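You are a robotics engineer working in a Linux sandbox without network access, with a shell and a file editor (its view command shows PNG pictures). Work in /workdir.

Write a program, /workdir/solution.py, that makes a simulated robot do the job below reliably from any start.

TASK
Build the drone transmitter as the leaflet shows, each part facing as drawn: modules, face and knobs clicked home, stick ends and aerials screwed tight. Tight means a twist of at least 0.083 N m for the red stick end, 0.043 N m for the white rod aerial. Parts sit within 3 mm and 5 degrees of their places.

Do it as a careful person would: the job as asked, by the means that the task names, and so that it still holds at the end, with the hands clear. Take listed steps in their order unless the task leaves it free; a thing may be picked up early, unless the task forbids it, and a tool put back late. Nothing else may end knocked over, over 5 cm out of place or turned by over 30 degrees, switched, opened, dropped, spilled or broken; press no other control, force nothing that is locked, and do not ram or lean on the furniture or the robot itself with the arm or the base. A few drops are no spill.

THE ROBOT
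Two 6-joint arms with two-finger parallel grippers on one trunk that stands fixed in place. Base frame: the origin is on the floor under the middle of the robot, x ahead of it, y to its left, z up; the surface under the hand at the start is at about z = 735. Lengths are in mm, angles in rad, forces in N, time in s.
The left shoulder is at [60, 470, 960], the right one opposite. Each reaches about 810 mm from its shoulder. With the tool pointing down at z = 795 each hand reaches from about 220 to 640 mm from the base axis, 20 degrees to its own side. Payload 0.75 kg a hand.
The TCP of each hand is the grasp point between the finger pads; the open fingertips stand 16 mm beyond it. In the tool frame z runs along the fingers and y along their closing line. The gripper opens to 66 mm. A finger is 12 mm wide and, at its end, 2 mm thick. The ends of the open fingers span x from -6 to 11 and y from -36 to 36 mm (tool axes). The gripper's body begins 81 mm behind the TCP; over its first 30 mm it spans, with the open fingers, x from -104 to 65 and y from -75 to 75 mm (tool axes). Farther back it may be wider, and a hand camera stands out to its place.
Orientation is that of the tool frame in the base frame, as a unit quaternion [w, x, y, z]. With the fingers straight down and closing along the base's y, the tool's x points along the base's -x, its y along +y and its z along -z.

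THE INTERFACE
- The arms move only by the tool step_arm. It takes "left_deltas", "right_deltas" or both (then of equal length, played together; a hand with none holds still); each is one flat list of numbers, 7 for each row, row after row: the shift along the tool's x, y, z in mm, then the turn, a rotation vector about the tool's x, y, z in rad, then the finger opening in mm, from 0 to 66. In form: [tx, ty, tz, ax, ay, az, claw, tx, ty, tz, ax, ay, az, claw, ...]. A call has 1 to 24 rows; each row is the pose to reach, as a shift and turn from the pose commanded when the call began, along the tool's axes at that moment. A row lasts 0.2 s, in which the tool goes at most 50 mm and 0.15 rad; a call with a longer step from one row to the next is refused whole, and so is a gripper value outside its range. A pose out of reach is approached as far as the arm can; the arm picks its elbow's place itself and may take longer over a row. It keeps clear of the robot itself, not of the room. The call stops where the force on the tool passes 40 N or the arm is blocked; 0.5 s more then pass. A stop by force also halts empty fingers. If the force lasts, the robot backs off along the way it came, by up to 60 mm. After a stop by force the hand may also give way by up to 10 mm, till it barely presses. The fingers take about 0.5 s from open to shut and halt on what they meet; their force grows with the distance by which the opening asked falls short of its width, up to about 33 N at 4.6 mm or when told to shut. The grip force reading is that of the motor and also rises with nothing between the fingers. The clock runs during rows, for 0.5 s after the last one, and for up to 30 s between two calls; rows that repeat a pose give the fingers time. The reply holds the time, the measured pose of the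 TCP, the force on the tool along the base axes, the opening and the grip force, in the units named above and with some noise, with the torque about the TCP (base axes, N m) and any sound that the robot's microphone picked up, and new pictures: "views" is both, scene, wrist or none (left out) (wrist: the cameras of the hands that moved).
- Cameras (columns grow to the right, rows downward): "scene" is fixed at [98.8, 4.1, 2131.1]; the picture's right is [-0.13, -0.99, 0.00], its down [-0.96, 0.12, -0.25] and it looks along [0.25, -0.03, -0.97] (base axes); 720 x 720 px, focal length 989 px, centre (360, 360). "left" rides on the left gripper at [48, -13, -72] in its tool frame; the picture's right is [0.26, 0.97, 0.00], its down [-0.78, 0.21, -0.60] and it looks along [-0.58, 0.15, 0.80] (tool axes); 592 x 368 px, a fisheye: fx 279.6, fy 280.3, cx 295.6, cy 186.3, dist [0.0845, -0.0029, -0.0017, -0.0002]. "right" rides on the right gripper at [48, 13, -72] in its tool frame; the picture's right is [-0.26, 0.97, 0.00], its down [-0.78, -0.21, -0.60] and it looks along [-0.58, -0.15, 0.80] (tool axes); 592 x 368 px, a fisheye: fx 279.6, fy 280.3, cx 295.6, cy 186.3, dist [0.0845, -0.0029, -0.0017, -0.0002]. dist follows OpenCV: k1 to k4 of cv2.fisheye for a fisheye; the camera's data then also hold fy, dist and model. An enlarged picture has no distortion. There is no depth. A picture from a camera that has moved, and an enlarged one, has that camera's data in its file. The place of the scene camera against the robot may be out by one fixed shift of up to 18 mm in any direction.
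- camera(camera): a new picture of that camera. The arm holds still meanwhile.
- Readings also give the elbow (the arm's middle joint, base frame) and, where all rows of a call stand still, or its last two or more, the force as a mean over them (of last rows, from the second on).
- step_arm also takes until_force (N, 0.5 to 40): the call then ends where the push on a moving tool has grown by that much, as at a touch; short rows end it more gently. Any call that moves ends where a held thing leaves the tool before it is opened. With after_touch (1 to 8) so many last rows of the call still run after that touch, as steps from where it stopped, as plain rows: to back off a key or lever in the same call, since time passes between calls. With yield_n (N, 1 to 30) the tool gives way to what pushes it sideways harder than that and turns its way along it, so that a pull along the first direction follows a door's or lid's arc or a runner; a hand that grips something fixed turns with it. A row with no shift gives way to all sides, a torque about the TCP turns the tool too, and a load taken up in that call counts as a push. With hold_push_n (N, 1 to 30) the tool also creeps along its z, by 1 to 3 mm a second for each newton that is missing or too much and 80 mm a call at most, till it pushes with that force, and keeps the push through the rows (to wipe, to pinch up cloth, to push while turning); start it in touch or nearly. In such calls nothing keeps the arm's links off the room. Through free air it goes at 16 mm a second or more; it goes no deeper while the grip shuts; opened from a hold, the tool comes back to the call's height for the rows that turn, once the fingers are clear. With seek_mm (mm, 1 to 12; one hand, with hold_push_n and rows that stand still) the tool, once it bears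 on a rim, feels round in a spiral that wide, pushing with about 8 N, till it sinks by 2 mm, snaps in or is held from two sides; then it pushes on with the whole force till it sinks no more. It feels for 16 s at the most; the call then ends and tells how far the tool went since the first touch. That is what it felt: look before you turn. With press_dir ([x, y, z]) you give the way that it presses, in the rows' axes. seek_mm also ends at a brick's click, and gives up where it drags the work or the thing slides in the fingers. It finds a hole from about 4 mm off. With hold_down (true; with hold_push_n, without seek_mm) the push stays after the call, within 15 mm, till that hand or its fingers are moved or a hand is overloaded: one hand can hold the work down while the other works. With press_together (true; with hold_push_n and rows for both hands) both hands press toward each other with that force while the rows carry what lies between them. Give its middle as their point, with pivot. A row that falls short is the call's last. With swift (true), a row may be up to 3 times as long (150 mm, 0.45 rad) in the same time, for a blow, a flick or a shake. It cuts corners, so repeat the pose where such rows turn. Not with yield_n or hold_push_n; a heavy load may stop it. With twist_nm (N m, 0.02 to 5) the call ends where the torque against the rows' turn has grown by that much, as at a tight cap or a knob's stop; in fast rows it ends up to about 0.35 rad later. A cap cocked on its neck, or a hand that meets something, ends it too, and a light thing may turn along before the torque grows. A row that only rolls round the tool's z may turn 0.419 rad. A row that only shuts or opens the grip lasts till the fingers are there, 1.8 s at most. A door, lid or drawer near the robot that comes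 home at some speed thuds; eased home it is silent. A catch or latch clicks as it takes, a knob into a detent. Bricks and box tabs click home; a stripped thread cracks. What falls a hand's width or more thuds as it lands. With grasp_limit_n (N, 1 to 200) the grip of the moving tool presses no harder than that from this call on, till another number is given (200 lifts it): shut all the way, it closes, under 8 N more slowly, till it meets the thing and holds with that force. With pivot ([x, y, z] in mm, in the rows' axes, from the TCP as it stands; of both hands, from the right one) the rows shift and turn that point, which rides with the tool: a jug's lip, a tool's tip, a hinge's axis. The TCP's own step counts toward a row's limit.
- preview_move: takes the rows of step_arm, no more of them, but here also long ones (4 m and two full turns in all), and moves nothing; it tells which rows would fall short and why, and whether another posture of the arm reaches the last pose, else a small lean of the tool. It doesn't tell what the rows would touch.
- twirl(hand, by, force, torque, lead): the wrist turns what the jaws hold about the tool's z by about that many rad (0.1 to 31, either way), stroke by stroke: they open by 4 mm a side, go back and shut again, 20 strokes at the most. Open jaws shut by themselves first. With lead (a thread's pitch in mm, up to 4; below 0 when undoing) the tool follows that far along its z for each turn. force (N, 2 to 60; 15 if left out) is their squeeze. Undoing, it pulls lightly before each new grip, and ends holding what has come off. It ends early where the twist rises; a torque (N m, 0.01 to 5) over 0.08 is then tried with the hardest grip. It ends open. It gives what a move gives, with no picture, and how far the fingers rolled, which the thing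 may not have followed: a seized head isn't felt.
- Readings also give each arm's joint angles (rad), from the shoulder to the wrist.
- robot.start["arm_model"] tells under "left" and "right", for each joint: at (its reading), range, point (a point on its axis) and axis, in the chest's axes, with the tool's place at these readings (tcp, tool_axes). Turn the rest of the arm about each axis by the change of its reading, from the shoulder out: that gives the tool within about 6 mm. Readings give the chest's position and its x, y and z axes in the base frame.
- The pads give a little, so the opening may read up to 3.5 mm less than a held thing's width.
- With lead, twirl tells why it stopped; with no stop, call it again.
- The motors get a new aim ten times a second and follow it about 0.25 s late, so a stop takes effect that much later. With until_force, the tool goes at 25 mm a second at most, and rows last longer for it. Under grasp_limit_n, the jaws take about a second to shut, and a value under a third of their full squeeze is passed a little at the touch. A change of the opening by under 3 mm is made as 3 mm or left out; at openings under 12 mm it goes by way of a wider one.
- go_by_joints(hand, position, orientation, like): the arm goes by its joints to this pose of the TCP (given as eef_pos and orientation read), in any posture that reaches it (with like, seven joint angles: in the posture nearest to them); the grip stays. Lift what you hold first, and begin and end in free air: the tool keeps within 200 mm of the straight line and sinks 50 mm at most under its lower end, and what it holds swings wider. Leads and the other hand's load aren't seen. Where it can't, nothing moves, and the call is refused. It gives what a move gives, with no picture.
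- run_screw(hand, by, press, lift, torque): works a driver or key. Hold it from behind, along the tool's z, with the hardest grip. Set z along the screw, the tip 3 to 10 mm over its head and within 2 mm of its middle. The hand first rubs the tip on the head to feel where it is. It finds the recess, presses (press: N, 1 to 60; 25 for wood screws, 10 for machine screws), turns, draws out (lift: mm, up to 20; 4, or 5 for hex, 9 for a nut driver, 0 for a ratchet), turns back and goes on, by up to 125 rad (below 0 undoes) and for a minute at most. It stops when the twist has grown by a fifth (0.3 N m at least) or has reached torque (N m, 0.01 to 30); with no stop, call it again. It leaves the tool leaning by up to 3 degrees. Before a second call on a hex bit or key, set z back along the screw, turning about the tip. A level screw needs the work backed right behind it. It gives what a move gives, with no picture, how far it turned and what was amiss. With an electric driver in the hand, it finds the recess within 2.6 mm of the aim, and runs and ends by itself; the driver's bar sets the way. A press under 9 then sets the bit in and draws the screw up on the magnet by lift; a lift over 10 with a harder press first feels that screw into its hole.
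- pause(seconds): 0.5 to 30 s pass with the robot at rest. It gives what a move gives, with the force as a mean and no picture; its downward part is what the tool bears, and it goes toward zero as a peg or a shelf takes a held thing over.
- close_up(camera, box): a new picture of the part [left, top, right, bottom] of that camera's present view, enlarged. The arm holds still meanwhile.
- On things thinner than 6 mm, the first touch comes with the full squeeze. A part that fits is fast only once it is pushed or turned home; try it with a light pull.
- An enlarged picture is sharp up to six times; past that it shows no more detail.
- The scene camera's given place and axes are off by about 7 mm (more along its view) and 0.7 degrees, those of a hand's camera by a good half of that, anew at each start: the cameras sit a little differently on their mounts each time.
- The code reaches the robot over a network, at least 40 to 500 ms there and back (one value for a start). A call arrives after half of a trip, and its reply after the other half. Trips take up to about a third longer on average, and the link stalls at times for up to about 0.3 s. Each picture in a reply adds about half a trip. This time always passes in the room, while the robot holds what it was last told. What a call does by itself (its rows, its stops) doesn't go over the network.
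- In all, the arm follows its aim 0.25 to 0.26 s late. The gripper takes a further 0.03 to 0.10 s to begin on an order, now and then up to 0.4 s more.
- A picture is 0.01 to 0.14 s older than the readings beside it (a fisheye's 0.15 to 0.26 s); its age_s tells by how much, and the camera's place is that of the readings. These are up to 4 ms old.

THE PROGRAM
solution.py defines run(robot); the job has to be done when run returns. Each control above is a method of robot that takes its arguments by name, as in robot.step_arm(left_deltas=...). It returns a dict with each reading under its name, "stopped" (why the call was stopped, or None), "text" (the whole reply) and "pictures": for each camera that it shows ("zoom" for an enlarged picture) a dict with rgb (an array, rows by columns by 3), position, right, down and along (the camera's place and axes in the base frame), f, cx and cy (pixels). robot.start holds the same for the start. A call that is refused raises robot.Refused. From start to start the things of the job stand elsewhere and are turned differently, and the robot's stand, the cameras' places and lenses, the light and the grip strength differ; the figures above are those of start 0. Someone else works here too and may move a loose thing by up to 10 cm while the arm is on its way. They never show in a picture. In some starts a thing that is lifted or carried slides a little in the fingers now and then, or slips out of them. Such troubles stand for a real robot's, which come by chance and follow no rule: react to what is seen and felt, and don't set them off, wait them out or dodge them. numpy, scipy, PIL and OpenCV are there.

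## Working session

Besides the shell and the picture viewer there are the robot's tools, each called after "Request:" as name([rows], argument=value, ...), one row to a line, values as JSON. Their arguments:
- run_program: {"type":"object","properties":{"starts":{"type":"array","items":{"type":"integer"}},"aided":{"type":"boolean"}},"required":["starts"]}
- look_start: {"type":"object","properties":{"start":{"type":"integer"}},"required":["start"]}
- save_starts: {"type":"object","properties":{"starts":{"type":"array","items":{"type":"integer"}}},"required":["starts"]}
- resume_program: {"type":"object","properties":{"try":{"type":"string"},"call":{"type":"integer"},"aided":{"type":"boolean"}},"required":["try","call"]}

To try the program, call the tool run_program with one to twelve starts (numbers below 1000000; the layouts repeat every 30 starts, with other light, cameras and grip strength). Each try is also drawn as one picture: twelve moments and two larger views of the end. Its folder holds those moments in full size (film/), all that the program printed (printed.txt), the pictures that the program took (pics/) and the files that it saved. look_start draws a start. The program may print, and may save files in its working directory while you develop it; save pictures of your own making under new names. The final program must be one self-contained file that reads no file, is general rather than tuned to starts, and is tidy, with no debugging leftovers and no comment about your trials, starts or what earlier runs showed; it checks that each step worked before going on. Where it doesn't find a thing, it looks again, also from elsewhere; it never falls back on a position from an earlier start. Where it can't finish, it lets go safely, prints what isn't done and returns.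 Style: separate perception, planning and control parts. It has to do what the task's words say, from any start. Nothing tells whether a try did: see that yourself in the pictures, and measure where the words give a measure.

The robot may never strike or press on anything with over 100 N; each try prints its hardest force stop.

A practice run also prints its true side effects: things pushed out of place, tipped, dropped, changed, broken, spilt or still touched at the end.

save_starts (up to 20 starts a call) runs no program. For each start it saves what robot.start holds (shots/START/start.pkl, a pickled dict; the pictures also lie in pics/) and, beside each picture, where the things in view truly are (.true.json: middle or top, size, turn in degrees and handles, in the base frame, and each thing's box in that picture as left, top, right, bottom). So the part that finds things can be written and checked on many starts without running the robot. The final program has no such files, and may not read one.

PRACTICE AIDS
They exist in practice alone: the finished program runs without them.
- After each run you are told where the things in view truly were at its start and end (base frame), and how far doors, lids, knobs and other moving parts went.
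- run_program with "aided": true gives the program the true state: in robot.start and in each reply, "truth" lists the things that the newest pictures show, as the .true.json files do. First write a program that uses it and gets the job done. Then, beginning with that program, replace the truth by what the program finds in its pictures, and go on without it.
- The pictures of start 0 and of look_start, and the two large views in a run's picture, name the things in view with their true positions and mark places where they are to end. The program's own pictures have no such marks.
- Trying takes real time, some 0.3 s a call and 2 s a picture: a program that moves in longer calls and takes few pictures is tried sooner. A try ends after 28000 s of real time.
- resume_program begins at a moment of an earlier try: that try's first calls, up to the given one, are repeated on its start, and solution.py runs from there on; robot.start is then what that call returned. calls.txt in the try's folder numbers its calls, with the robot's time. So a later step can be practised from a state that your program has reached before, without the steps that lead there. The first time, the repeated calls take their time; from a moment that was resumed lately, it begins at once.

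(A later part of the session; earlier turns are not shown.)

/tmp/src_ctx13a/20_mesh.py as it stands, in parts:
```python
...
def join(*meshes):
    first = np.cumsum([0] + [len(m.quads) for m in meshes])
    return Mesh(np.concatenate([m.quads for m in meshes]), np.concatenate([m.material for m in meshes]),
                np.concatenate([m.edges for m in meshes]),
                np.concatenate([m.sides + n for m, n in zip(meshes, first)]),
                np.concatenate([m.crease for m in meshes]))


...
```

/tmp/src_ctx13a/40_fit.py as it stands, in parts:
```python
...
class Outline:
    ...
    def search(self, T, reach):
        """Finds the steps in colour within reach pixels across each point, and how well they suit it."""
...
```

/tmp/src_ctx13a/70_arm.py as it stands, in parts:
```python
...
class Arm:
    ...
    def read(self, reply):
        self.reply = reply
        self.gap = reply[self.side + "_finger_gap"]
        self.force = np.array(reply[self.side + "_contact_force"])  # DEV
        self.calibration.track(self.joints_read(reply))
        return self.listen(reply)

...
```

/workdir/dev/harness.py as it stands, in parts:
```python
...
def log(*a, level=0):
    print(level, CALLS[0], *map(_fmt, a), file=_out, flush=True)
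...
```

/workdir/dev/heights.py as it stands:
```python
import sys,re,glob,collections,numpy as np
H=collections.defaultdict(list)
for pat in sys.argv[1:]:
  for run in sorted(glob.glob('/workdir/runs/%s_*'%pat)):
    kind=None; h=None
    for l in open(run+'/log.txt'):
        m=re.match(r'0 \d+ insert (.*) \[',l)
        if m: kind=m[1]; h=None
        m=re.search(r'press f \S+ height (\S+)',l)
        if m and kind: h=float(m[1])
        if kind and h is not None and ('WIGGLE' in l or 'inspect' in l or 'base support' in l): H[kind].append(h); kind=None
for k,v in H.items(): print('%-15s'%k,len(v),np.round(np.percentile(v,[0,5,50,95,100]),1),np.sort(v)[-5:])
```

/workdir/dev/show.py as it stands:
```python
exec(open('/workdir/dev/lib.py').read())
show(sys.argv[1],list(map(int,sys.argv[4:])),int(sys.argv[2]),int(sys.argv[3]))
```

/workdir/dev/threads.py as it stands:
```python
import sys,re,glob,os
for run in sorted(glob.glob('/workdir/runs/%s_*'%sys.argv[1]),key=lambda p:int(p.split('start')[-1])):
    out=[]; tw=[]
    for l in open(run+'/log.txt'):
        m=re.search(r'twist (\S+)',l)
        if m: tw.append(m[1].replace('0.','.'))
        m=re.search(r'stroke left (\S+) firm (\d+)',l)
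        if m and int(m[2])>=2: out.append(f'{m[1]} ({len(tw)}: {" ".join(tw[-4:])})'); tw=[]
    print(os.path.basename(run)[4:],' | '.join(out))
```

Request:
run_program(starts=[211,214,216,220,221,222,223,224,225,227,228,229])

```text
start 211: the program ran to its end; ended at 2227 s after 1613 calls; force stops 0; side effects: none; picture: runs/049_start211/film.png
truly, at the start (base frame, mm): grey transmitter base middle [513.0, -116.0, 749.0], turned 38.0 degrees; green transmitter board middle [543.0, 370.0, 743.0], turned -74.0 degrees; teal transmitter battery middle [365.0, 193.0, 747.0], turned -105.0 degrees; control stick unit middle [510.0, 98.0, 762.0], turned -161.0 degrees; orange toggle switch unit middle [323.0, 54.0, 761.0], turned -162.0 degrees; silver vibration motor middle [423.0, 354.0, 748.0], turned -155.0 degrees; control stick unit middle [614.0, 57.0, 762.0], turned -167.0 degrees; orange toggle switch unit middle [328.0, -86.0, 761.0], turned 97.0 degrees; silver vibration motor middle [450.0, 46.0, 748.0], turned 32.0 degrees; blue display module middle [642.0, 240.0, 744.0], turned 129.0 degrees; silver radio module middle [345.0, 4.0, 744.0], turned -174.0 degrees; cream transmitter face middle [532.0, -380.0, 751.0], turned 103.0 degrees; red stick end middle [371.0, 40.0, 741.0], turned -25.0 degrees; yellow-topped knob middle [394.0, -301.0, 742.0], turned -176.0 degrees; white rod aerial middle [379.0, -373.0, 793.0], turned -121.0 degrees; red stick end middle [304.0, -171.0, 741.0], turned 172.0 degrees
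truly, at the end (base frame, mm): grey transmitter base middle [417.0, -215.0, 749.0], turned 36.0 degrees; teal transmitter battery middle [451.0, -262.0, 753.0], turned 36.0 degrees; control stick unit middle [377.0, -248.0, 768.0], turned -144.0 degrees; orange toggle switch unit middle [439.0, -149.0, 767.0], turned -144.0 degrees; control stick unit middle [461.0, -186.0, 768.0], turned -144.0 degrees; orange toggle switch unit middle [348.0, -216.0, 767.0], turned 36.0 degrees; silver vibration motor middle [404.0, -291.0, 754.0], turned -96.0 degrees; blue display module middle [426.0, -227.0, 760.0], turned 36.0 degrees; silver radio module middle [404.0, -197.0, 759.0], turned -144.0 degrees; cream transmitter face middle [423.0, -224.0, 772.0], turned 36.0 degrees; red stick end middle [461.0, -186.0, 795.0], turned -160.0 degrees; yellow-topped knob middle [371.0, -197.0, 782.0], turned -124.0 degrees; white rod aerial middle [408.0, -135.0, 803.0], turned -55.0 degrees; red stick end middle [377.0, -248.0, 795.0], turned 169.0 degrees; yellow-topped knob middle [415.0, -166.0, 782.0], turned 152.0 degrees; white rod aerial middle [343.0, -182.0, 803.0], turned -99.0 degrees
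built

start 214: the program ran to its end; ended at 2357 s after 1693 calls; force stops 0; side effects: none; picture: runs/049_start214/film.png
truly, at the start (base frame, mm): grey transmitter base middle [521.0, -138.0, 749.0], turned -88.0 degrees; green transmitter board middle [481.0, 14.0, 743.0], turned -88.0 degrees; teal transmitter battery middle [385.0, 137.0, 747.0], turned -104.0 degrees; control stick unit middle [390.0, -20.0, 762.0], turned 12.0 degrees; orange toggle switch unit middle [504.0, 206.0, 761.0], turned -60.0 degrees; silver vibration motor middle [620.0, 44.0, 748.0], turned 115.0 degrees; control stick unit middle [305.0, 139.0, 762.0], turned -28.0 degrees; orange toggle switch unit middle [318.0, -54.0, 761.0], turned -77.0 degrees; silver vibration motor middle [372.0, -112.0, 748.0], turned -168.0 degrees; blue display module middle [326.0, 245.0, 744.0], turned -122.0 degrees; silver radio module middle [573.0, 59.0, 744.0], turned -56.0 degrees; cream transmitter face middle [492.0, -362.0, 751.0], turned -111.0 degrees; red stick end middle [447.0, 102.0, 741.0], turned -55.0 degrees; yellow-topped knob middle [244.0, -35.0, 742.0], turned -152.0 degrees; white rod aerial middle [299.0, -393.0, 793.0], turned -113.0 degrees; red stick end middle [371.0, -533.0, 741.0], turned -37.0 degrees
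truly, at the end (base frame, mm): grey transmitter base middle [412.0, -177.0, 749.0], turned -138.0 degrees; green transmitter board middle [415.0, -180.0, 749.0], turned -138.0 degrees; teal transmitter battery middle [373.0, -134.0, 753.0], turned -137.0 degrees; control stick unit middle [449.0, -140.0, 768.0], turned 42.0 degrees; orange toggle switch unit middle [398.0, -244.0, 767.0], turned -138.0 degrees; silver vibration motor middle [335.0, -175.0, 754.0], turned 22.0 degrees; control stick unit middle [372.0, -210.0, 768.0], turned -138.0 degrees; orange toggle switch unit middle [481.0, -169.0, 767.0], turned -138.0 degrees; silver vibration motor middle [417.0, -99.0, 754.0], turned 161.0 degrees; blue display module middle [402.0, -166.0, 760.0], turned -138.0 degrees; silver radio module middle [427.0, -194.0, 759.0], turned -137.0 degrees; cream transmitter face middle [405.0, -169.0, 772.0], turned -137.0 degrees; red stick end middle [372.0, -210.0, 795.0], turned 26.0 degrees; yellow-topped knob middle [420.0, -226.0, 782.0], turned -112.0 degrees; white rod aerial middle [430.0, -256.0, 803.0], turned -63.0 degrees; red stick end middle [449.0, -140.0, 795.0], turned -28.0 degrees
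built

start 216: the program ran to its end; ended at 2183 s after 1688 calls; force stops 0; side effects: none; picture: runs/049_start216/film.png
truly, at the start (base frame, mm): grey transmitter base middle [472.0, -120.0, 749.0], turned 80.0 degrees; green transmitter board middle [502.0, 53.0, 743.0], turned 91.0 degrees; teal transmitter battery middle [331.0, -90.0, 747.0], turned -139.0 degrees; control stick unit middle [600.0, 277.0, 762.0], turned 43.0 degrees; orange toggle switch unit middle [452.0, 347.0, 761.0], turned 21.0 degrees; silver vibration motor middle [285.0, 46.0, 748.0], turned 14.0 degrees; control stick unit middle [335.0, -14.0, 762.0], turned 175.0 degrees; orange toggle switch unit middle [565.0, 4.0, 761.0], turned 101.0 degrees; silver vibration motor middle [581.0, 82.0, 748.0], turned -115.0 degrees; blue display module middle [456.0, 149.0, 744.0], turned 54.0 degrees; silver radio module middle [399.0, 240.0, 744.0], turned 146.0 degrees; cream transmitter face middle [551.0, -457.0, 751.0], turned 95.0 degrees; red stick end middle [437.0, 70.0, 741.0], turned -124.0 degrees; yellow-topped knob middle [642.0, -106.0, 742.0], turned 68.0 degrees; white rod aerial middle [373.0, -333.0, 793.0], turned -125.0 degrees; red stick end middle [338.0, 41.0, 741.0], turned -78.0 degrees
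truly, at the end (base frame, mm): grey transmitter base middle [429.0, -209.0, 749.0], turned 128.0 degrees; green transmitter board middle [426.0, -212.0, 749.0], turned 128.0 degrees; teal transmitter battery middle [475.0, -174.0, 753.0], turned 127.0 degrees; control stick unit middle [399.0, -167.0, 768.0], turned 128.0 degrees; orange toggle switch unit middle [363.0, -190.0, 767.0], turned 128.0 degrees; silver vibration motor middle [506.0, -221.0, 754.0], turned -8.0 degrees; control stick unit middle [463.0, -249.0, 768.0], turned -52.0 degrees; orange toggle switch unit middle [431.0, -278.0, 767.0], turned -52.0 degrees; silver vibration motor middle [437.0, -133.0, 754.0], turned -86.0 degrees; blue display module middle [441.0, -201.0, 760.0], turned 128.0 degrees; silver radio module middle [411.0, -223.0, 759.0], turned -52.0 degrees; cream transmitter face middle [437.0, -203.0, 772.0], turned 128.0 degrees; red stick end middle [399.0, -167.0, 795.0], turned 77.0 degrees; yellow-topped knob middle [380.0, -213.0, 782.0], turned 150.0 degrees; white rod aerial middle [349.0, -220.0, 803.0], turned -97.0 degrees; red stick end middle [463.0, -249.0, 795.0], turned -45.0 degrees
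built

start 220: the program ran to its end; ended at 2866 s after 1835 calls; force stops 0; side effects: none; picture: runs/049_start220/film.png
truly, at the start (base frame, mm): grey transmitter base middle [520.0, -24.0, 749.0], turned -89.0 degrees; green transmitter board middle [598.0, 137.0, 743.0], turned 113.0 degrees; teal transmitter battery middle [504.0, 375.0, 747.0], turned 120.0 degrees; control stick unit middle [648.0, -30.0, 762.0], turned 168.0 degrees; orange toggle switch unit middle [477.0, 278.0, 761.0], turned 44.0 degrees; silver vibration motor middle [293.0, 197.0, 748.0], turned 22.0 degrees; control stick unit middle [365.0, 102.0, 762.0], turned 161.0 degrees; orange toggle switch unit middle [376.0, 203.0, 761.0], turned 20.0 degrees; silver vibration motor middle [328.0, -142.0, 748.0], turned -147.0 degrees; blue display module middle [678.0, 186.0, 744.0], turned -73.0 degrees; silver radio module middle [548.0, 270.0, 744.0], turned 171.0 degrees; cream transmitter face middle [535.0, -318.0, 751.0], turned 52.0 degrees; red stick end middle [334.0, 48.0, 741.0], turned -10.0 degrees; yellow-topped knob middle [478.0, 144.0, 742.0], turned -154.0 degrees; white rod aerial middle [379.0, -329.0, 793.0], turned -117.0 degrees; red stick end middle [369.0, -236.0, 741.0], turned 118.0 degrees
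truly, at the end (base frame, mm): grey transmitter base middle [427.0, -204.0, 749.0], turned -119.0 degrees; green transmitter board middle [430.0, -206.0, 749.0], turned -119.0 degrees; teal transmitter battery middle [377.0, -176.0, 753.0], turned -119.0 degrees; control stick unit middle [400.0, -248.0, 768.0], turned 60.0 degrees; orange toggle switch unit middle [435.0, -272.0, 767.0], turned -119.0 degrees; silver vibration motor middle [353.0, -227.0, 754.0], turned 25.0 degrees; control stick unit middle [450.0, -157.0, 768.0], turned 61.0 degrees; orange toggle switch unit middle [490.0, -175.0, 767.0], turned 61.0 degrees; silver vibration motor middle [408.0, -129.0, 754.0], turned -147.0 degrees; blue display module middle [415.0, -197.0, 760.0], turned -119.0 degrees; silver radio module middle [447.0, -215.0, 759.0], turned -119.0 degrees; cream transmitter face middle [418.0, -199.0, 772.0], turned -119.0 degrees; red stick end middle [400.0, -248.0, 795.0], turned 143.0 degrees; yellow-topped knob middle [450.0, -248.0, 782.0], turned 156.0 degrees; white rod aerial middle [469.0, -273.0, 803.0], turned -90.0 degrees; red stick end middle [450.0, -157.0, 795.0], turned 146.0 degrees
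built

start 221: the program ran to its end; ended at 2380 s after 1813 calls; force stops 0; side effects: none; picture: runs/049_start221/film.png
truly, at the start (base frame, mm): grey transmitter base middle [581.0, -23.0, 749.0], turned 3.0 degrees; green transmitter board middle [654.0, 274.0, 743.0], turned 169.0 degrees; teal transmitter battery middle [441.0, 149.0, 747.0], turned 99.0 degrees; control stick unit middle [568.0, 109.0, 762.0], turned -9.0 degrees; orange toggle switch unit middle [305.0, 220.0, 761.0], turned 128.0 degrees; silver vibration motor middle [497.0, 316.0, 748.0], turned 104.0 degrees; control stick unit middle [362.0, 243.0, 762.0], turned 11.0 degrees; orange toggle switch unit middle [536.0, 190.0, 761.0], turned -133.0 degrees; silver vibration motor middle [452.0, 87.0, 748.0], turned -69.0 degrees; blue display module middle [485.0, 370.0, 744.0], turned 58.0 degrees; silver radio module middle [542.0, 349.0, 744.0], turned -75.0 degrees; cream transmitter face middle [377.0, -95.0, 751.0], turned 85.0 degrees; red stick end middle [385.0, 296.0, 741.0], turned 146.0 degrees; yellow-topped knob middle [341.0, -297.0, 742.0], turned 114.0 degrees; white rod aerial middle [465.0, -266.0, 793.0], turned -124.0 degrees; red stick end middle [352.0, -235.0, 741.0], turned 97.0 degrees
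truly, at the end (base frame, mm): grey transmitter base middle [380.0, -150.0, 749.0], turned 14.0 degrees; green transmitter board middle [379.0, -146.0, 749.0], turned 14.0 degrees; teal transmitter battery middle [394.0, -206.0, 753.0], turned 14.0 degrees; control stick unit middle [330.0, -165.0, 768.0], turned -166.0 degrees; orange toggle switch unit middle [316.0, -125.0, 767.0], turned 14.0 degrees; silver vibration motor middle [448.0, -189.0, 754.0], turned -16.0 degrees; control stick unit middle [431.0, -140.0, 768.0], turned 13.0 degrees; orange toggle switch unit middle [425.0, -97.0, 767.0], turned -166.0 degrees; silver vibration motor middle [339.0, -215.0, 754.0], turned -40.0 degrees; blue display module middle [384.0, -164.0, 760.0], turned 14.0 degrees; silver radio module middle [375.0, -128.0, 759.0], turned -166.0 degrees; cream transmitter face middle [383.0, -160.0, 772.0], turned 14.0 degrees; red stick end middle [431.0, -140.0, 795.0], turned 33.0 degrees; yellow-topped knob middle [344.0, -116.0, 782.0], turned 7.0 degrees; white rod aerial middle [402.0, -72.0, 803.0], turned -106.0 degrees; red stick end middle [330.0, -165.0, 795.0], turned -174.0 degrees
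built

start 222: the program ran to its end; ended at 2308 s after 1764 calls; force stops 0; side effects: none; picture: runs/049_start222/film.png
truly, at the start (base frame, mm): grey transmitter base middle [443.0, -107.0, 749.0], turned 16.0 degrees; green transmitter board middle [510.0, 141.0, 743.0], turned 84.0 degrees; teal transmitter battery middle [607.0, -58.0, 747.0], turned 134.0 degrees; control stick unit middle [358.0, 376.0, 762.0], turned -68.0 degrees; orange toggle switch unit middle [431.0, 324.0, 761.0], turned -161.0 degrees; silver vibration motor middle [312.0, -97.0, 748.0], turned -94.0 degrees; control stick unit middle [624.0, 233.0, 762.0], turned -54.0 degrees; orange toggle switch unit middle [312.0, 123.0, 761.0], turned 60.0 degrees; silver vibration motor middle [496.0, 84.0, 748.0], turned 111.0 degrees; blue display module middle [692.0, 221.0, 744.0], turned 118.0 degrees; silver radio module middle [371.0, 181.0, 744.0], turned -26.0 degrees; cream transmitter face middle [539.0, -364.0, 751.0], turned -14.0 degrees; red stick end middle [580.0, -206.0, 741.0], turned 147.0 degrees; yellow-topped knob middle [623.0, -201.0, 742.0], turned 11.0 degrees; white rod aerial middle [365.0, -308.0, 793.0], turned -65.0 degrees; red stick end middle [424.0, 85.0, 741.0], turned 66.0 degrees
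truly, at the end (base frame, mm): grey transmitter base middle [391.0, -168.0, 749.0], turned 17.0 degrees; green transmitter board middle [390.0, -165.0, 749.0], turned 17.0 degrees; control stick unit middle [342.0, -185.0, 768.0], turned 18.0 degrees; orange toggle switch unit middle [433.0, -113.0, 767.0], turned -163.0 degrees; silver vibration motor middle [354.0, -235.0, 754.0], turned -167.0 degrees; control stick unit middle [442.0, -155.0, 768.0], turned -163.0 degrees; orange toggle switch unit middle [326.0, -146.0, 767.0], turned 17.0 degrees; silver vibration motor middle [460.0, -203.0, 754.0], turned 84.0 degrees; blue display module middle [396.0, -182.0, 760.0], turned 18.0 degrees; silver radio module middle [385.0, -147.0, 759.0], turned 17.0 degrees; cream transmitter face middle [394.0, -178.0, 772.0], turned 17.0 degrees; red stick end middle [342.0, -185.0, 795.0], turned 159.0 degrees; yellow-topped knob middle [405.0, -120.0, 782.0], turned 73.0 degrees; white rod aerial middle [332.0, -112.0, 803.0], turned -88.0 degrees; red stick end middle [442.0, -155.0, 795.0], turned 159.0 degrees; yellow-topped knob middle [353.0, -136.0, 782.0], turned -112.0 degrees
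built

start 223: the program ran to its end; ended at 2478 s after 1643 calls; force stops 0; side effects: none; picture: runs/049_start223/film.png
truly, at the start (base frame, mm): grey transmitter base middle [467.0, -116.0, 749.0], turned -94.0 degrees; green transmitter board middle [283.0, -139.0, 743.0], turned 67.0 degrees; teal transmitter battery middle [476.0, 206.0, 747.0], turned 36.0 degrees; control stick unit middle [415.0, 78.0, 762.0], turned -13.0 degrees; orange toggle switch unit middle [343.0, -13.0, 761.0], turned -5.0 degrees; silver vibration motor middle [548.0, 62.0, 748.0], turned -177.0 degrees; control stick unit middle [296.0, 93.0, 762.0], turned -172.0 degrees; orange toggle switch unit middle [303.0, -19.0, 761.0], turned 149.0 degrees; silver vibration motor middle [315.0, 193.0, 748.0], turned 152.0 degrees; blue display module middle [628.0, -55.0, 744.0], turned -162.0 degrees; silver radio module middle [477.0, 94.0, 744.0], turned 16.0 degrees; cream transmitter face middle [534.0, -374.0, 751.0], turned -179.0 degrees; red stick end middle [246.0, -69.0, 741.0], turned 105.0 degrees; yellow-topped knob middle [467.0, -254.0, 742.0], turned -31.0 degrees; white rod aerial middle [391.0, -453.0, 793.0], turned -95.0 degrees; red stick end middle [339.0, -231.0, 741.0], turned -106.0 degrees
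truly, at the end (base frame, mm): grey transmitter base middle [404.0, -197.0, 749.0], turned -113.0 degrees; green transmitter board middle [407.0, -199.0, 749.0], turned -113.0 degrees; teal transmitter battery middle [352.0, -175.0, 753.0], turned -113.0 degrees; control stick unit middle [382.0, -244.0, 768.0], turned -113.0 degrees; orange toggle switch unit middle [420.0, -265.0, 767.0], turned 67.0 degrees; silver vibration motor middle [333.0, -228.0, 754.0], turned 115.0 degrees; control stick unit middle [422.0, -149.0, 768.0], turned -113.0 degrees; orange toggle switch unit middle [464.0, -161.0, 767.0], turned 67.0 degrees; silver vibration motor middle [377.0, -125.0, 754.0], turned 98.0 degrees; blue display module middle [391.0, -192.0, 760.0], turned -113.0 degrees; silver radio module middle [425.0, -206.0, 759.0], turned -113.0 degrees; cream transmitter face middle [395.0, -193.0, 772.0], turned -113.0 degrees; red stick end middle [382.0, -244.0, 795.0], turned 77.0 degrees; yellow-topped knob middle [432.0, -238.0, 782.0], turned 21.0 degrees; white rod aerial middle [454.0, -262.0, 803.0], turned -53.0 degrees; red stick end middle [422.0, -149.0, 795.0], turned -90.0 degrees
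built

start 224: the program ran to its end; ended at 2588 s after 1608 calls; force stops 0; side effects: none; picture: runs/049_start224/film.png
truly, at the start (base frame, mm): grey transmitter base middle [479.0, -85.0, 749.0], turned -108.0 degrees; green transmitter board middle [378.0, 205.0, 743.0], turned -86.0 degrees; teal transmitter battery middle [690.0, 206.0, 747.0], turned -34.0 degrees; control stick unit middle [389.0, 308.0, 762.0], turned -20.0 degrees; orange toggle switch unit middle [371.0, 90.0, 761.0], turned -179.0 degrees; silver vibration motor middle [322.0, 116.0, 748.0], turned -82.0 degrees; control stick unit middle [637.0, -111.0, 762.0], turned -113.0 degrees; orange toggle switch unit middle [672.0, 147.0, 761.0], turned -54.0 degrees; silver vibration motor middle [374.0, -370.0, 748.0], turned -119.0 degrees; blue display module middle [529.0, 206.0, 744.0], turned -90.0 degrees; silver radio module middle [451.0, 232.0, 744.0], turned -64.0 degrees; cream transmitter face middle [590.0, -450.0, 751.0], turned 136.0 degrees; red stick end middle [342.0, -37.0, 741.0], turned 81.0 degrees; yellow-topped knob middle [391.0, -308.0, 742.0], turned 157.0 degrees; white rod aerial middle [361.0, -496.0, 793.0], turned -107.0 degrees; red stick end middle [343.0, -155.0, 741.0], turned 104.0 degrees
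truly, at the end (base frame, mm): grey transmitter base middle [391.0, -184.0, 749.0], turned -112.0 degrees; green transmitter board middle [394.0, -185.0, 749.0], turned -112.0 degrees; teal transmitter battery middle [338.0, -163.0, 753.0], turned -112.0 degrees; control stick unit middle [369.0, -231.0, 768.0], turned -112.0 degrees; orange toggle switch unit middle [450.0, -148.0, 767.0], turned 68.0 degrees; silver vibration motor middle [320.0, -216.0, 754.0], turned -11.0 degrees; control stick unit middle [408.0, -135.0, 768.0], turned 68.0 degrees; orange toggle switch unit middle [408.0, -251.0, 767.0], turned 68.0 degrees; silver vibration motor middle [362.0, -112.0, 754.0], turned -52.0 degrees; blue display module middle [378.0, -178.0, 760.0], turned -112.0 degrees; silver radio module middle [412.0, -192.0, 759.0], turned -112.0 degrees; cream transmitter face middle [381.0, -180.0, 772.0], turned -112.0 degrees; red stick end middle [369.0, -231.0, 795.0], turned -24.0 degrees; yellow-topped knob middle [440.0, -174.0, 782.0], turned 150.0 degrees; white rod aerial middle [442.0, -247.0, 803.0], turned -52.0 degrees; red stick end middle [408.0, -135.0, 795.0], turned 151.0 degrees
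built

start 225: the program ran to its end; ended at 2441 s after 1788 calls; force stops 0; side effects: none; picture: runs/049_start225/film.png
truly, at the start (base frame, mm): grey transmitter base middle [463.0, 49.0, 749.0], turned -86.0 degrees; green transmitter board middle [293.0, -17.0, 743.0], turned -39.0 degrees; teal transmitter battery middle [314.0, 166.0, 747.0], turned -169.0 degrees; control stick unit middle [443.0, 225.0, 762.0], turned -31.0 degrees; orange toggle switch unit middle [545.0, 362.0, 761.0], turned 15.0 degrees; silver vibration motor middle [306.0, 428.0, 748.0], turned -64.0 degrees; control stick unit middle [526.0, 209.0, 762.0], turned 14.0 degrees; orange toggle switch unit middle [298.0, 95.0, 761.0], turned 151.0 degrees; silver vibration motor middle [301.0, 388.0, 748.0], turned 171.0 degrees; blue display module middle [338.0, 312.0, 744.0], turned -44.0 degrees; silver radio module middle [585.0, 267.0, 744.0], turned 161.0 degrees; cream transmitter face middle [481.0, -163.0, 751.0], turned 7.0 degrees; red stick end middle [284.0, -147.0, 741.0], turned -107.0 degrees; yellow-topped knob middle [267.0, -270.0, 742.0], turned -164.0 degrees; white rod aerial middle [406.0, -282.0, 793.0], turned -86.0 degrees; red stick end middle [618.0, -48.0, 741.0], turned -11.0 degrees
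truly, at the end (base frame, mm): grey transmitter base middle [371.0, -151.0, 749.0], turned -140.0 degrees; green transmitter board middle [374.0, -153.0, 749.0], turned -140.0 degrees; teal transmitter battery middle [334.0, -106.0, 753.0], turned -140.0 degrees; control stick unit middle [409.0, -115.0, 768.0], turned -140.0 degrees; orange toggle switch unit middle [355.0, -218.0, 767.0], turned 40.0 degrees; silver vibration motor middle [294.0, -146.0, 754.0], turned -83.0 degrees; control stick unit middle [330.0, -183.0, 768.0], turned 40.0 degrees; orange toggle switch unit middle [440.0, -145.0, 767.0], turned 40.0 degrees; silver vibration motor middle [379.0, -73.0, 754.0], turned 121.0 degrees; blue display module middle [362.0, -139.0, 760.0], turned -140.0 degrees; silver radio module middle [386.0, -168.0, 759.0], turned 40.0 degrees; cream transmitter face middle [365.0, -143.0, 772.0], turned -139.0 degrees; red stick end middle [409.0, -115.0, 795.0], turned 20.0 degrees; yellow-topped knob middle [419.0, -164.0, 782.0], turned 179.0 degrees; white rod aerial middle [386.0, -230.0, 803.0], turned -80.0 degrees; red stick end middle [330.0, -183.0, 795.0], turned 173.0 degrees
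built

start 227: the program ran to its end; ended at 2267 s after 1770 calls; force stops 0; side effects: none; picture: runs/049_start227/film.png
truly, at the start (base frame, mm): grey transmitter base middle [554.0, -71.0, 749.0], turned 67.0 degrees; green transmitter board middle [655.0, 368.0, 743.0], turned 158.0 degrees; teal transmitter battery middle [667.0, 141.0, 747.0], turned 135.0 degrees; control stick unit middle [521.0, 170.0, 762.0], turned 130.0 degrees; orange toggle switch unit middle [466.0, 377.0, 761.0], turned 44.0 degrees; silver vibration motor middle [382.0, 111.0, 748.0], turned -48.0 degrees; control stick unit middle [345.0, 170.0, 762.0], turned -146.0 degrees; orange toggle switch unit middle [422.0, 159.0, 761.0], turned -26.0 degrees; silver vibration motor middle [552.0, 105.0, 748.0], turned -165.0 degrees; blue display module middle [305.0, 313.0, 744.0], turned 53.0 degrees; silver radio module middle [402.0, 55.0, 744.0], turned 169.0 degrees; cream transmitter face middle [562.0, -373.0, 751.0], turned -102.0 degrees; red stick end middle [293.0, -285.0, 741.0], turned 46.0 degrees; yellow-topped knob middle [344.0, -323.0, 742.0], turned 54.0 degrees; white rod aerial middle [419.0, -310.0, 793.0], turned -97.0 degrees; red stick end middle [292.0, -36.0, 741.0], turned 18.0 degrees
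truly, at the end (base frame, mm): grey transmitter base middle [373.0, -158.0, 749.0], turned 55.0 degrees; green transmitter board middle [370.0, -156.0, 749.0], turned 55.0 degrees; teal transmitter battery middle [420.0, -191.0, 753.0], turned 55.0 degrees; control stick unit middle [405.0, -117.0, 768.0], turned 54.0 degrees; orange toggle switch unit middle [373.0, -89.0, 767.0], turned 55.0 degrees; silver vibration motor middle [384.0, -235.0, 754.0], turned -141.0 degrees; control stick unit middle [345.0, -202.0, 768.0], turned 54.0 degrees; orange toggle switch unit middle [307.0, -181.0, 767.0], turned -125.0 degrees; silver vibration motor middle [449.0, -143.0, 754.0], turned -155.0 degrees; blue display module middle [385.0, -166.0, 760.0], turned 55.0 degrees; silver radio module middle [354.0, -145.0, 759.0], turned 55.0 degrees; cream transmitter face middle [381.0, -164.0, 772.0], turned 54.0 degrees; red stick end middle [405.0, -117.0, 795.0], turned 7.0 degrees; yellow-topped knob middle [323.0, -156.0, 782.0], turned 109.0 degrees; white rod aerial middle [339.0, -85.0, 803.0], turned -66.0 degrees; red stick end middle [345.0, -202.0, 795.0], turned 134.0 degrees
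built

start 228: the program ran to its end; ended at 2623 s after 1690 calls; force stops 0; side effects: none; picture: runs/049_start228/film.png
truly, at the start (base frame, mm): grey transmitter base middle [587.0, -17.0, 749.0], turned 77.0 degrees; green transmitter board middle [601.0, 271.0, 743.0], turned 64.0 degrees; teal transmitter battery middle [352.0, 295.0, 747.0], turned 73.0 degrees; control stick unit middle [361.0, 96.0, 762.0], turned -13.0 degrees; orange toggle switch unit middle [447.0, 105.0, 761.0], turned 154.0 degrees; silver vibration motor middle [425.0, -61.0, 748.0], turned 160.0 degrees; control stick unit middle [428.0, 405.0, 762.0], turned 3.0 degrees; orange toggle switch unit middle [304.0, 113.0, 761.0], turned 7.0 degrees; silver vibration motor middle [288.0, -99.0, 748.0], turned -155.0 degrees; blue display module middle [512.0, 207.0, 744.0], turned -34.0 degrees; silver radio module middle [580.0, 143.0, 744.0], turned -74.0 degrees; cream transmitter face middle [579.0, -279.0, 751.0], turned -4.0 degrees; red stick end middle [325.0, -346.0, 741.0], turned 103.0 degrees; yellow-topped knob middle [453.0, -131.0, 742.0], turned 14.0 degrees; white rod aerial middle [423.0, -292.0, 793.0], turned -80.0 degrees; red stick end middle [347.0, 170.0, 741.0], turned 99.0 degrees
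truly, at the end (base frame, mm): grey transmitter base middle [380.0, -150.0, 749.0], turned 27.0 degrees; green transmitter board middle [378.0, -146.0, 749.0], turned 27.0 degrees; teal transmitter battery middle [405.0, -201.0, 753.0], turned 27.0 degrees; control stick unit middle [334.0, -175.0, 768.0], turned 27.0 degrees; orange toggle switch unit middle [412.0, -89.0, 767.0], turned 26.0 degrees; silver vibration motor middle [354.0, -222.0, 754.0], turned -171.0 degrees; control stick unit middle [427.0, -129.0, 768.0], turned 26.0 degrees; orange toggle switch unit middle [312.0, -139.0, 767.0], turned 27.0 degrees; silver vibration motor middle [454.0, -173.0, 754.0], turned -113.0 degrees; blue display module middle [386.0, -163.0, 760.0], turned 26.0 degrees; silver radio module middle [370.0, -129.0, 759.0], turned 27.0 degrees; cream transmitter face middle [384.0, -159.0, 772.0], turned 26.0 degrees; red stick end middle [334.0, -175.0, 795.0], turned -123.0 degrees; yellow-topped knob middle [386.0, -101.0, 782.0], turned -3.0 degrees; white rod aerial middle [384.0, -69.0, 803.0], turned -64.0 degrees; red stick end middle [427.0, -129.0, 795.0], turned 74.0 degrees
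built

start 229: the program ran to its end; ended at 2317 s after 1754 calls; force stops 0; side effects: none; picture: runs/049_start229/film.png
truly, at the start (base frame, mm): grey transmitter base middle [478.0, -85.0, 749.0], turned -87.0 degrees; green transmitter board middle [403.0, 116.0, 743.0], turned -112.0 degrees; teal transmitter battery middle [392.0, 277.0, 747.0], turned 30.0 degrees; control stick unit middle [650.0, 296.0, 762.0], turned -70.0 degrees; orange toggle switch unit middle [466.0, 245.0, 761.0], turned 75.0 degrees; silver vibration motor middle [580.0, 265.0, 748.0], turned -154.0 degrees; control stick unit middle [620.0, 68.0, 762.0], turned -69.0 degrees; orange toggle switch unit middle [529.0, 218.0, 761.0], turned -103.0 degrees; silver vibration motor middle [294.0, -34.0, 748.0], turned 27.0 degrees; blue display module middle [606.0, -74.0, 744.0], turned -121.0 degrees; silver radio module middle [409.0, 334.0, 744.0], turned 22.0 degrees; cream transmitter face middle [593.0, -310.0, 751.0], turned -114.0 degrees; red stick end middle [406.0, -208.0, 741.0], turned -150.0 degrees; yellow-topped knob middle [330.0, -177.0, 742.0], turned -77.0 degrees; white rod aerial middle [438.0, -349.0, 793.0], turned -97.0 degrees; red stick end middle [614.0, -171.0, 741.0], turned -102.0 degrees
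truly, at the end (base frame, mm): grey transmitter base middle [370.0, -186.0, 749.0], turned -93.0 degrees; green transmitter board middle [373.0, -186.0, 749.0], turned -94.0 degrees; teal transmitter battery middle [312.0, -182.0, 753.0], turned -93.0 degrees; control stick unit middle [364.0, -237.0, 768.0], turned 86.0 degrees; orange toggle switch unit middle [413.0, -132.0, 767.0], turned 87.0 degrees; silver vibration motor middle [313.0, -238.0, 754.0], turned 151.0 degrees; control stick unit middle [370.0, -133.0, 768.0], turned -93.0 degrees; orange toggle switch unit middle [407.0, -244.0, 767.0], turned -94.0 degrees; silver vibration motor middle [320.0, -126.0, 754.0], turned 23.0 degrees; blue display module middle [355.0, -185.0, 760.0], turned -94.0 degrees; silver radio module middle [392.0, -187.0, 759.0], turned 86.0 degrees; cream transmitter face middle [359.0, -185.0, 772.0], turned -93.0 degrees; red stick end middle [370.0, -133.0, 795.0], turned 18.0 degrees; yellow-topped knob middle [413.0, -161.0, 782.0], turned -34.0 degrees; white rod aerial middle [438.0, -230.0, 803.0], turned -94.0 degrees; red stick end middle [364.0, -237.0, 795.0], turned -52.0 degrees
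built
```

```bash
cd /workdir; python3 dev/sum.py 049 | cut -c1-330; python3 dev/threads.py 049 | cut -c1-200 | head -14; python3 dev/heights.py 049 | cut -c1-200 | head -14; rm -rf /tmp/src_ctx13b; cp -r src /tmp/src_ctx13b
```

```text
049_start211 (17) END 1613 calls, t 2227 cpu 54
049_start214 (17) 83:knob is not where it was; END 1693 calls, t 2356 cpu 51
049_start216 (17) 150:battery is not where it was; 789:insp toggle switch s0.68 [0.1 -0.4 3.1|0.5 0.4 -0.2]; END 1688 calls, t 2183 cpu 53
049_start220 (17) 180:battery is not where it was; 690:insp toggle switch s0.71 [-0.1 -0.4 2.6|0.3 -0.1 -0.2]; END 1835 calls, t 2866 cpu 61
049_start221 (17) END 1813 calls, t 2380 cpu 56
049_start222 (17) 405:display module was not gripped well; 1087:WIGGLE; END 1764 calls, t 2308 cpu 50
049_start223 (17) END 1643 calls, t 2478 cpu 53
049_start224 (17) END 1608 calls, t 2588 cpu 46
049_start225 (17) lacking ['board']; 832:insp toggle switch s0.61 [-0.6 0.1 2.8|0.3 0.0 0.3]; END 1788 calls, t 2441 cpu 56
049_start227 (17) 784:insp toggle switch s0.71 [-0.2 -0.4 2.8|0.1 -0.4 0.1]; 881:stick unit slipped; END 1770 calls, t 2267 cpu 57
049_start228 (17) 331:gone radio module; END 1690 calls, t 2623 cpu 51
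049_start229 (17) 183:battery slipped; END 1754 calls, t 2317 cpu 54
start211 -0.09 (3: .17 .20 .16) | -0.20 (6: .12 .13 .19 .16) | -0.28 (5: .12 .06 .03 .12) | -0.10 (3: .17 .12 .19)
start214 0.12 (3: .15 .16 .15) | -0.15 (6: .09 -.04 .04 .14) | -0.18 (4: .09 .10 .07 .10) | -0.11 (3: .10 .11 .09)
start216 -0.02 (4: .11 .22 .18 .15) | 0.00 (6: .09 .15 .17 .19) | -0.19 (4: .10 .08 .09 .09) | -0.08 (3: .09 .13 .13)
start220 -0.19 (4: .11 .14 .13 .18) | -0.09 (3: .20 .24 .13) | -0.28 (5: .09 .09 .04 .13) | -0.37 (6: .04 .07 .10 .13)
start221 -0.04 (4: .12 .19 .26 .21) | -0.09 (3: .23 .20 .16) | -0.09 (3: .12 .13 .11) | -0.37 (6: .04 .04 .11 .09) | -0.82 (5: .12 .06 .06 .11)
start222 -0.09 (3: .20 .15 .28) | -0.27 (5: .12 .16 .18 .24) | -0.09 (3: .13 .23 .19) | -0.09 (3: .09 .19 .19)
start223 -0.62 (9: .14 .13 .22 .18) | -0.19 (4: .09 .15 .22 .19) | -0.19 (4: .03 .14 .10 .12) | -0.19 (4: .08 .14 .12 .15)
start224 -0.37 (6: .04 .11 .18 .24) | -0.27 (6: .04 .12 .17 .18) | -0.80 (6: .09 .01 .03 .12) | -0.19 (4: .07 .12 .18 .17) | -0.09 (3: .11 .11 .20)
start225 -0.13 (6: .10 .08 .14 .18) | -0.68 (6: .12 .12 .10 .03) | -0.10 (3: .13 .18 .20) | -0.36 (6: .09 .08 .19 .21) | -0.19 (4: .10 .06 .15 .12)
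start227 -0.10 (3: .13 .19 .27) | -0.11 (5: .10 .13 .18 .19) | -0.18 (4: .05 .13 .17 .14) | -0.27 (5: .08 .08 .15 .17)
start228 -0.81 (11: .13 .11 .21 .18) | -0.12 (5: .10 .16 .14 .15) | -0.19 (4: .10 .09 .05 .09) | -0.38 (6: .04 .19 .15 .14)
start229 -0.43 (9: .03 .19 .21 .14) | -0.12 (4: .11 .13 .19 .20) | -0.19 (4: .08 .11 .09 .10) | -0.62 (9: .14 .17 .16 .19)
battery         12 [-0.4 -0.2  0.2  0.5  0.5] [0.3 0.4 0.4 0.5 0.5]
board           12 [-0.9 -0.8 -0.5 -0.2  0. ] [-0.5 -0.4 -0.4 -0.3 -0. ]
radio module    12 [-0.6 -0.5 -0.1  0.3  0.4] [-0.  -0.   0.1  0.2  0.4]
display module  12 [-1.2 -1.1 -0.6 -0.3 -0.3] [-0.5 -0.5 -0.4 -0.3 -0.3]
motor           24 [-3.4 -2.3 -0.2  0.5  0.7] [0.2 0.2 0.2 0.5 0.7]
toggle switch   24 [-0.3 -0.1  0.5  0.6  0.8] [0.6 0.6 0.6 0.6 0.8]
stick unit      24 [0.5 0.6 0.9 1.3 1.3] [1.1 1.2 1.3 1.3 1.3]
face            12 [-2.  -1.7 -0.8 -0.1  0.2] [-0.8 -0.4 -0.4 -0.3  0.2]
knob            24 [-1.9 -1.8 -1.1 -0.7  4.5] [-0.9 -0.8 -0.8 -0.7  4.5]
stick end       24 [-0.3 -0.1  0.6  1.3  1.5] [1.2 1.3 1.3 1.3 1.5]
aerial          24 [0.1 1.9 3.5 4.5 4.6] [4.  4.1 4.2 4.6 4.6]
```

```bash
cd /workdir; W=190 dev/lg 049_start222 3 385 440 | grep -v "judge\|press f\|base support" | head -50; for r in runs/049_*; do python3 - $r <<'E'
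import sys,re
L=open(sys.argv[1]+'/log.txt').read().splitlines()
for i,l in enumerate(L):
    if 'inspect knob' in l:
        P=[x for x in L[max(0,i-40):i] if 'press f' in x]
        h=float(re.search(r'height (\S+)',P[-1]).group(1))
        if h>2: print(sys.argv[1]); print('\n'.join(x[:170] for x in P[-7:]+[l]))
E
done
```

```text
387 inspect radio module support 0 0.74 [-0.3 0.3 1.6 | -1.1 -1.1 -0.2] clicked True
387 CHECKPOINT t 482 cpu 13
389 take left display module [698.4 220.5 743.3] lean 30 cost 11.4
394   locate display module [-0.4 -0.1 -0.4 | 0.0 -0.0 0.1]
397   locate display module [-0.4 0.2 1.1 | -0.1 -0.1 0.0]
399     settle [1.7 -0.2 -0.5 | 0.1 -0.3 -0.0] step [-0.0 0.0 -0.0 5.3 -7.6 -0.0] got [0.3 1.2 -5.1 4.9 1.8 -0.0]
400     settle [0.4 -0.8 -1.7 | -0.1 -0.1 0.0] step [-0.0 3.5 -0.0 -0.0 -7.6 -0.0] got [0.0 8.8 -1.4 2.2 -4.3 -4.0]
401     settle [1.0 -1.2 3.4 | -0.2 -0.2 -0.0] step [-0.0 -3.8 -2.2 -4.3 -0.0 0.0] got [0.0 -3.1 -5.1 -7.3 0.9 1.7]
401   at grip [-0.1 0.4 0.1 | 0.3 -0.0 -0.1]
402   gap 44.3 of 37.8 [0.0 0.3 0.0 | 0.4 -0.1 -0.2]
405 SETBACK the display module was not gripped well
410 CHECKPOINT t 525 cpu 15
410 take left display module [697.5 220.7 744.0] lean 30 cost 10.7
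414   locate display module [-0.1 -0.1 -0.9 | 0.0 -0.0 -0.0]
417   locate display module [-0.2 0.3 0.7 | -0.0 -0.1 0.0]
418     settle [-0.3 -1.2 1.6 | -0.0 -0.0 0.1] step [-0.0 -0.0 -0.0 -8.3 0.0 0.0] got [-1.6 0.9 -5.5 -7.1 6.7 0.6]
419     settle [0.2 1.1 0.3 | 0.3 -0.2 0.2] step [-0.0 -0.0 0.0 7.3 -0.0 -0.0] got [0.1 -1.1 1.5 10.6 -0.8 -0.4]
421     settle [-0.3 -0.2 -3.1 | -0.0 0.4 0.1] step [-0.0 5.4 -0.0 -3.5 -4.3 0.0] got [-0.1 3.3 0.1 -6.8 -7.9 -4.7]
422     settle [-0.9 0.7 -1.7 | 0.5 0.4 -0.4] step [-0.0 2.6 -2.1 4.7 5.4 0.0] got [0.4 4.2 -10.4 9.4 12.3 -1.7]
423     settle [-0.7 -0.4 -1.3 | -0.0 0.2 -0.1] step [-0.0 1.9 0.0 -3.6 0.0 0.0] got [-0.1 0.5 1.1 -7.5 -0.3 1.6]
424     settle [-0.2 0.6 -1.1 | 0.3 0.0 -0.2] step [-0.0 1.2 -0.0 3.9 0.0 0.0] got [-0.3 0.0 0.3 4.8 0.2 -7.2]
424   at grip [-0.2 0.1 -0.7 | 0.2 -0.1 -0.4]
425   gap 25.2 of 25.7 [-0.4 0.2 -0.1 | 0.2 0.3 -0.2]
428   load support 0.08 [1.5 -0.2 2.4 | 0.0 -0.4 -0.3]
428 leave display module [342.5 -17.5 735.0] 1.00
434   load support 0.07 [1.3 -0.2 1.6 | 0.0 -0.6 -0.3]
435     settle [-2.5 -1.4 -3.5 | -0.2 0.0 -0.0] step [-0.0 5.0 4.1 -16.8 -0.0 0.0] got [-1.0 7.3 5.7 -18.0 -1.4 3.1]
```

```bash
cd /workdir; W=190 dev/lg 049_start222 1 434 475 | grep -v "judge\|base support" | head -30; python3 dev/show.py 049_start222 4 380 417 428 434 455; grep -h "load support" runs/04[569]_*/log.txt | awk '{print $4}' | sort -n | awk '{a[NR]=$1} END{print NR, a[1], a[int(NR*.002)], a[int(NR*.01)], a[int(NR*.05)], a[int(NR*.5)]}'; grep -B3 -E "load support 0\.(0|1|2[0-4])" runs/04[569]_*/log.txt | grep -E "take|leave|insert|load support 0\.[012]" | cut -c6-130 | head -40
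```

```text
434   load support 0.07 [1.3 -0.2 1.6 | 0.0 -0.6 -0.3]
436   press f 0 height 5.4 miss [0.2 -1.5 -5.4 | -0.2 -0.5 0.1] F [-2.9 4.9 0.3] gap 25.00 wait 1
437   press f 0 height 6.2 miss [-0.3 -0.9 -6.2 | -0.0 -0.3 0.3] F [-1.9 2.6 0.4] gap 25.00 wait 2
438   press f 0 height 2.1 miss [0.4 -1.6 -2.1 | -0.2 -0.5 0.2] F [-6.4 8.0 2.3] gap 25.00 wait 0
439   press f -1 height 2.7 miss [0.0 -0.2 -2.7 | 0.0 -0.5 0.0] F [0.0 0.1 -0.5] gap 25.00 wait 1
440   press f -1 height 1.5 miss [-0.1 0.2 -1.5 | 0.2 -0.4 0.2] F [-3.7 3.4 2.9] gap 25.00 wait 0
441   press f -0 height 0.2 miss [-0.7 0.8 -0.2 | 0.5 -0.2 0.2] F [-0.5 0.8 3.0] gap 25.00 wait 0
442   press f 0 height -0.2 miss [-0.8 -0.1 0.2 | 0.1 -0.2 0.1] F [5.5 -6.1 0.0] gap 25.00 wait 1
443   press f 0 height -0.3 miss [-1.2 0.3 0.3 | 0.3 0.0 0.3] F [-3.5 4.9 5.5] gap 25.00 wait 0
444   press f 2 height -0.4 miss [-1.5 0.5 0.4 | 0.4 0.1 0.3] F [-4.3 3.4 9.5] gap 25.00 wait 0
445   press f 4 height -0.5 miss [-1.7 0.6 0.5 | 0.4 0.1 0.3] F [-3.9 3.6 10.8] gap 25.00 wait 0
446   press f 4 height -0.5 miss [-2.0 0.8 0.5 | 0.5 0.2 0.3] F [-0.3 1.1 12.5] gap 25.00 wait 0
452   locate display module [-0.8 -0.8 -2.1 | 0.1 -0.1 16.6]
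452 CHECKPOINT t 578 cpu 16
454 take right display module [343.9 -19.1 742.2] lean 0 cost 0.0
458   locate display module [1.5 1.0 0.5 | -0.1 0.0 0.0]
461   locate display module [-0.5 -0.4 0.7 | -0.1 0.1 -0.0]
463   at grip [-0.1 0.5 0.8 | 0.0 -0.1 -0.1]
464   gap 25.0 of 25.7 [0.2 1.0 0.8 | 0.2 -0.2 -0.1]
467   load support 0.70 [0.2 -0.2 0.0 | -0.1 0.4 0.1]
467 insert display module [0.0 -4.0 15.9]
2437 support support support support support
045_start132/log.txt:1 381   load support 0.06 [0.8 -0.0 0.4 | 0.0 0.1 -0.0]
045_start132/log.txt-0 381 leave display module [342.5 -37.5 735.0] 1.00
045_start132/log.txt:1 388   load support 0.05 [0.6 -0.0 0.6 | -0.0 0.1 0.1]
045_start135/log.txt:1 1336   load support 0.23 [0.0 -0.3 0.4 | -0.5 1.2 0.5]
045_start135/log.txt-0 1336 leave stick end [587.0 -389.7 741.1] 0.00
045_start135/log.txt:1 1343   load support 0.22 [1.1 -0.2 -1.1 | -0.6 1.4 0.5]
046_start159/log.txt:1 287   load support 0.22 [1.5 -0.6 -1.2 | -0.4 0.2 0.3]
046_start159/log.txt-0 287 leave radio module [342.5 -57.5 735.0] 1.00
046_start159/log.txt:1 293   load support 0.22 [1.7 -0.4 -0.3 | -0.2 0.1 0.3]
049_start222/log.txt:1 428   load support 0.08 [1.5 -0.2 2.4 | 0.0 -0.4 -0.3]
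049_start222/log.txt-0 428 leave display module [342.5 -17.5 735.0] 1.00
049_start222/log.txt:1 434   load support 0.07 [1.3 -0.2 1.6 | 0.0 -0.6 -0.3]
```

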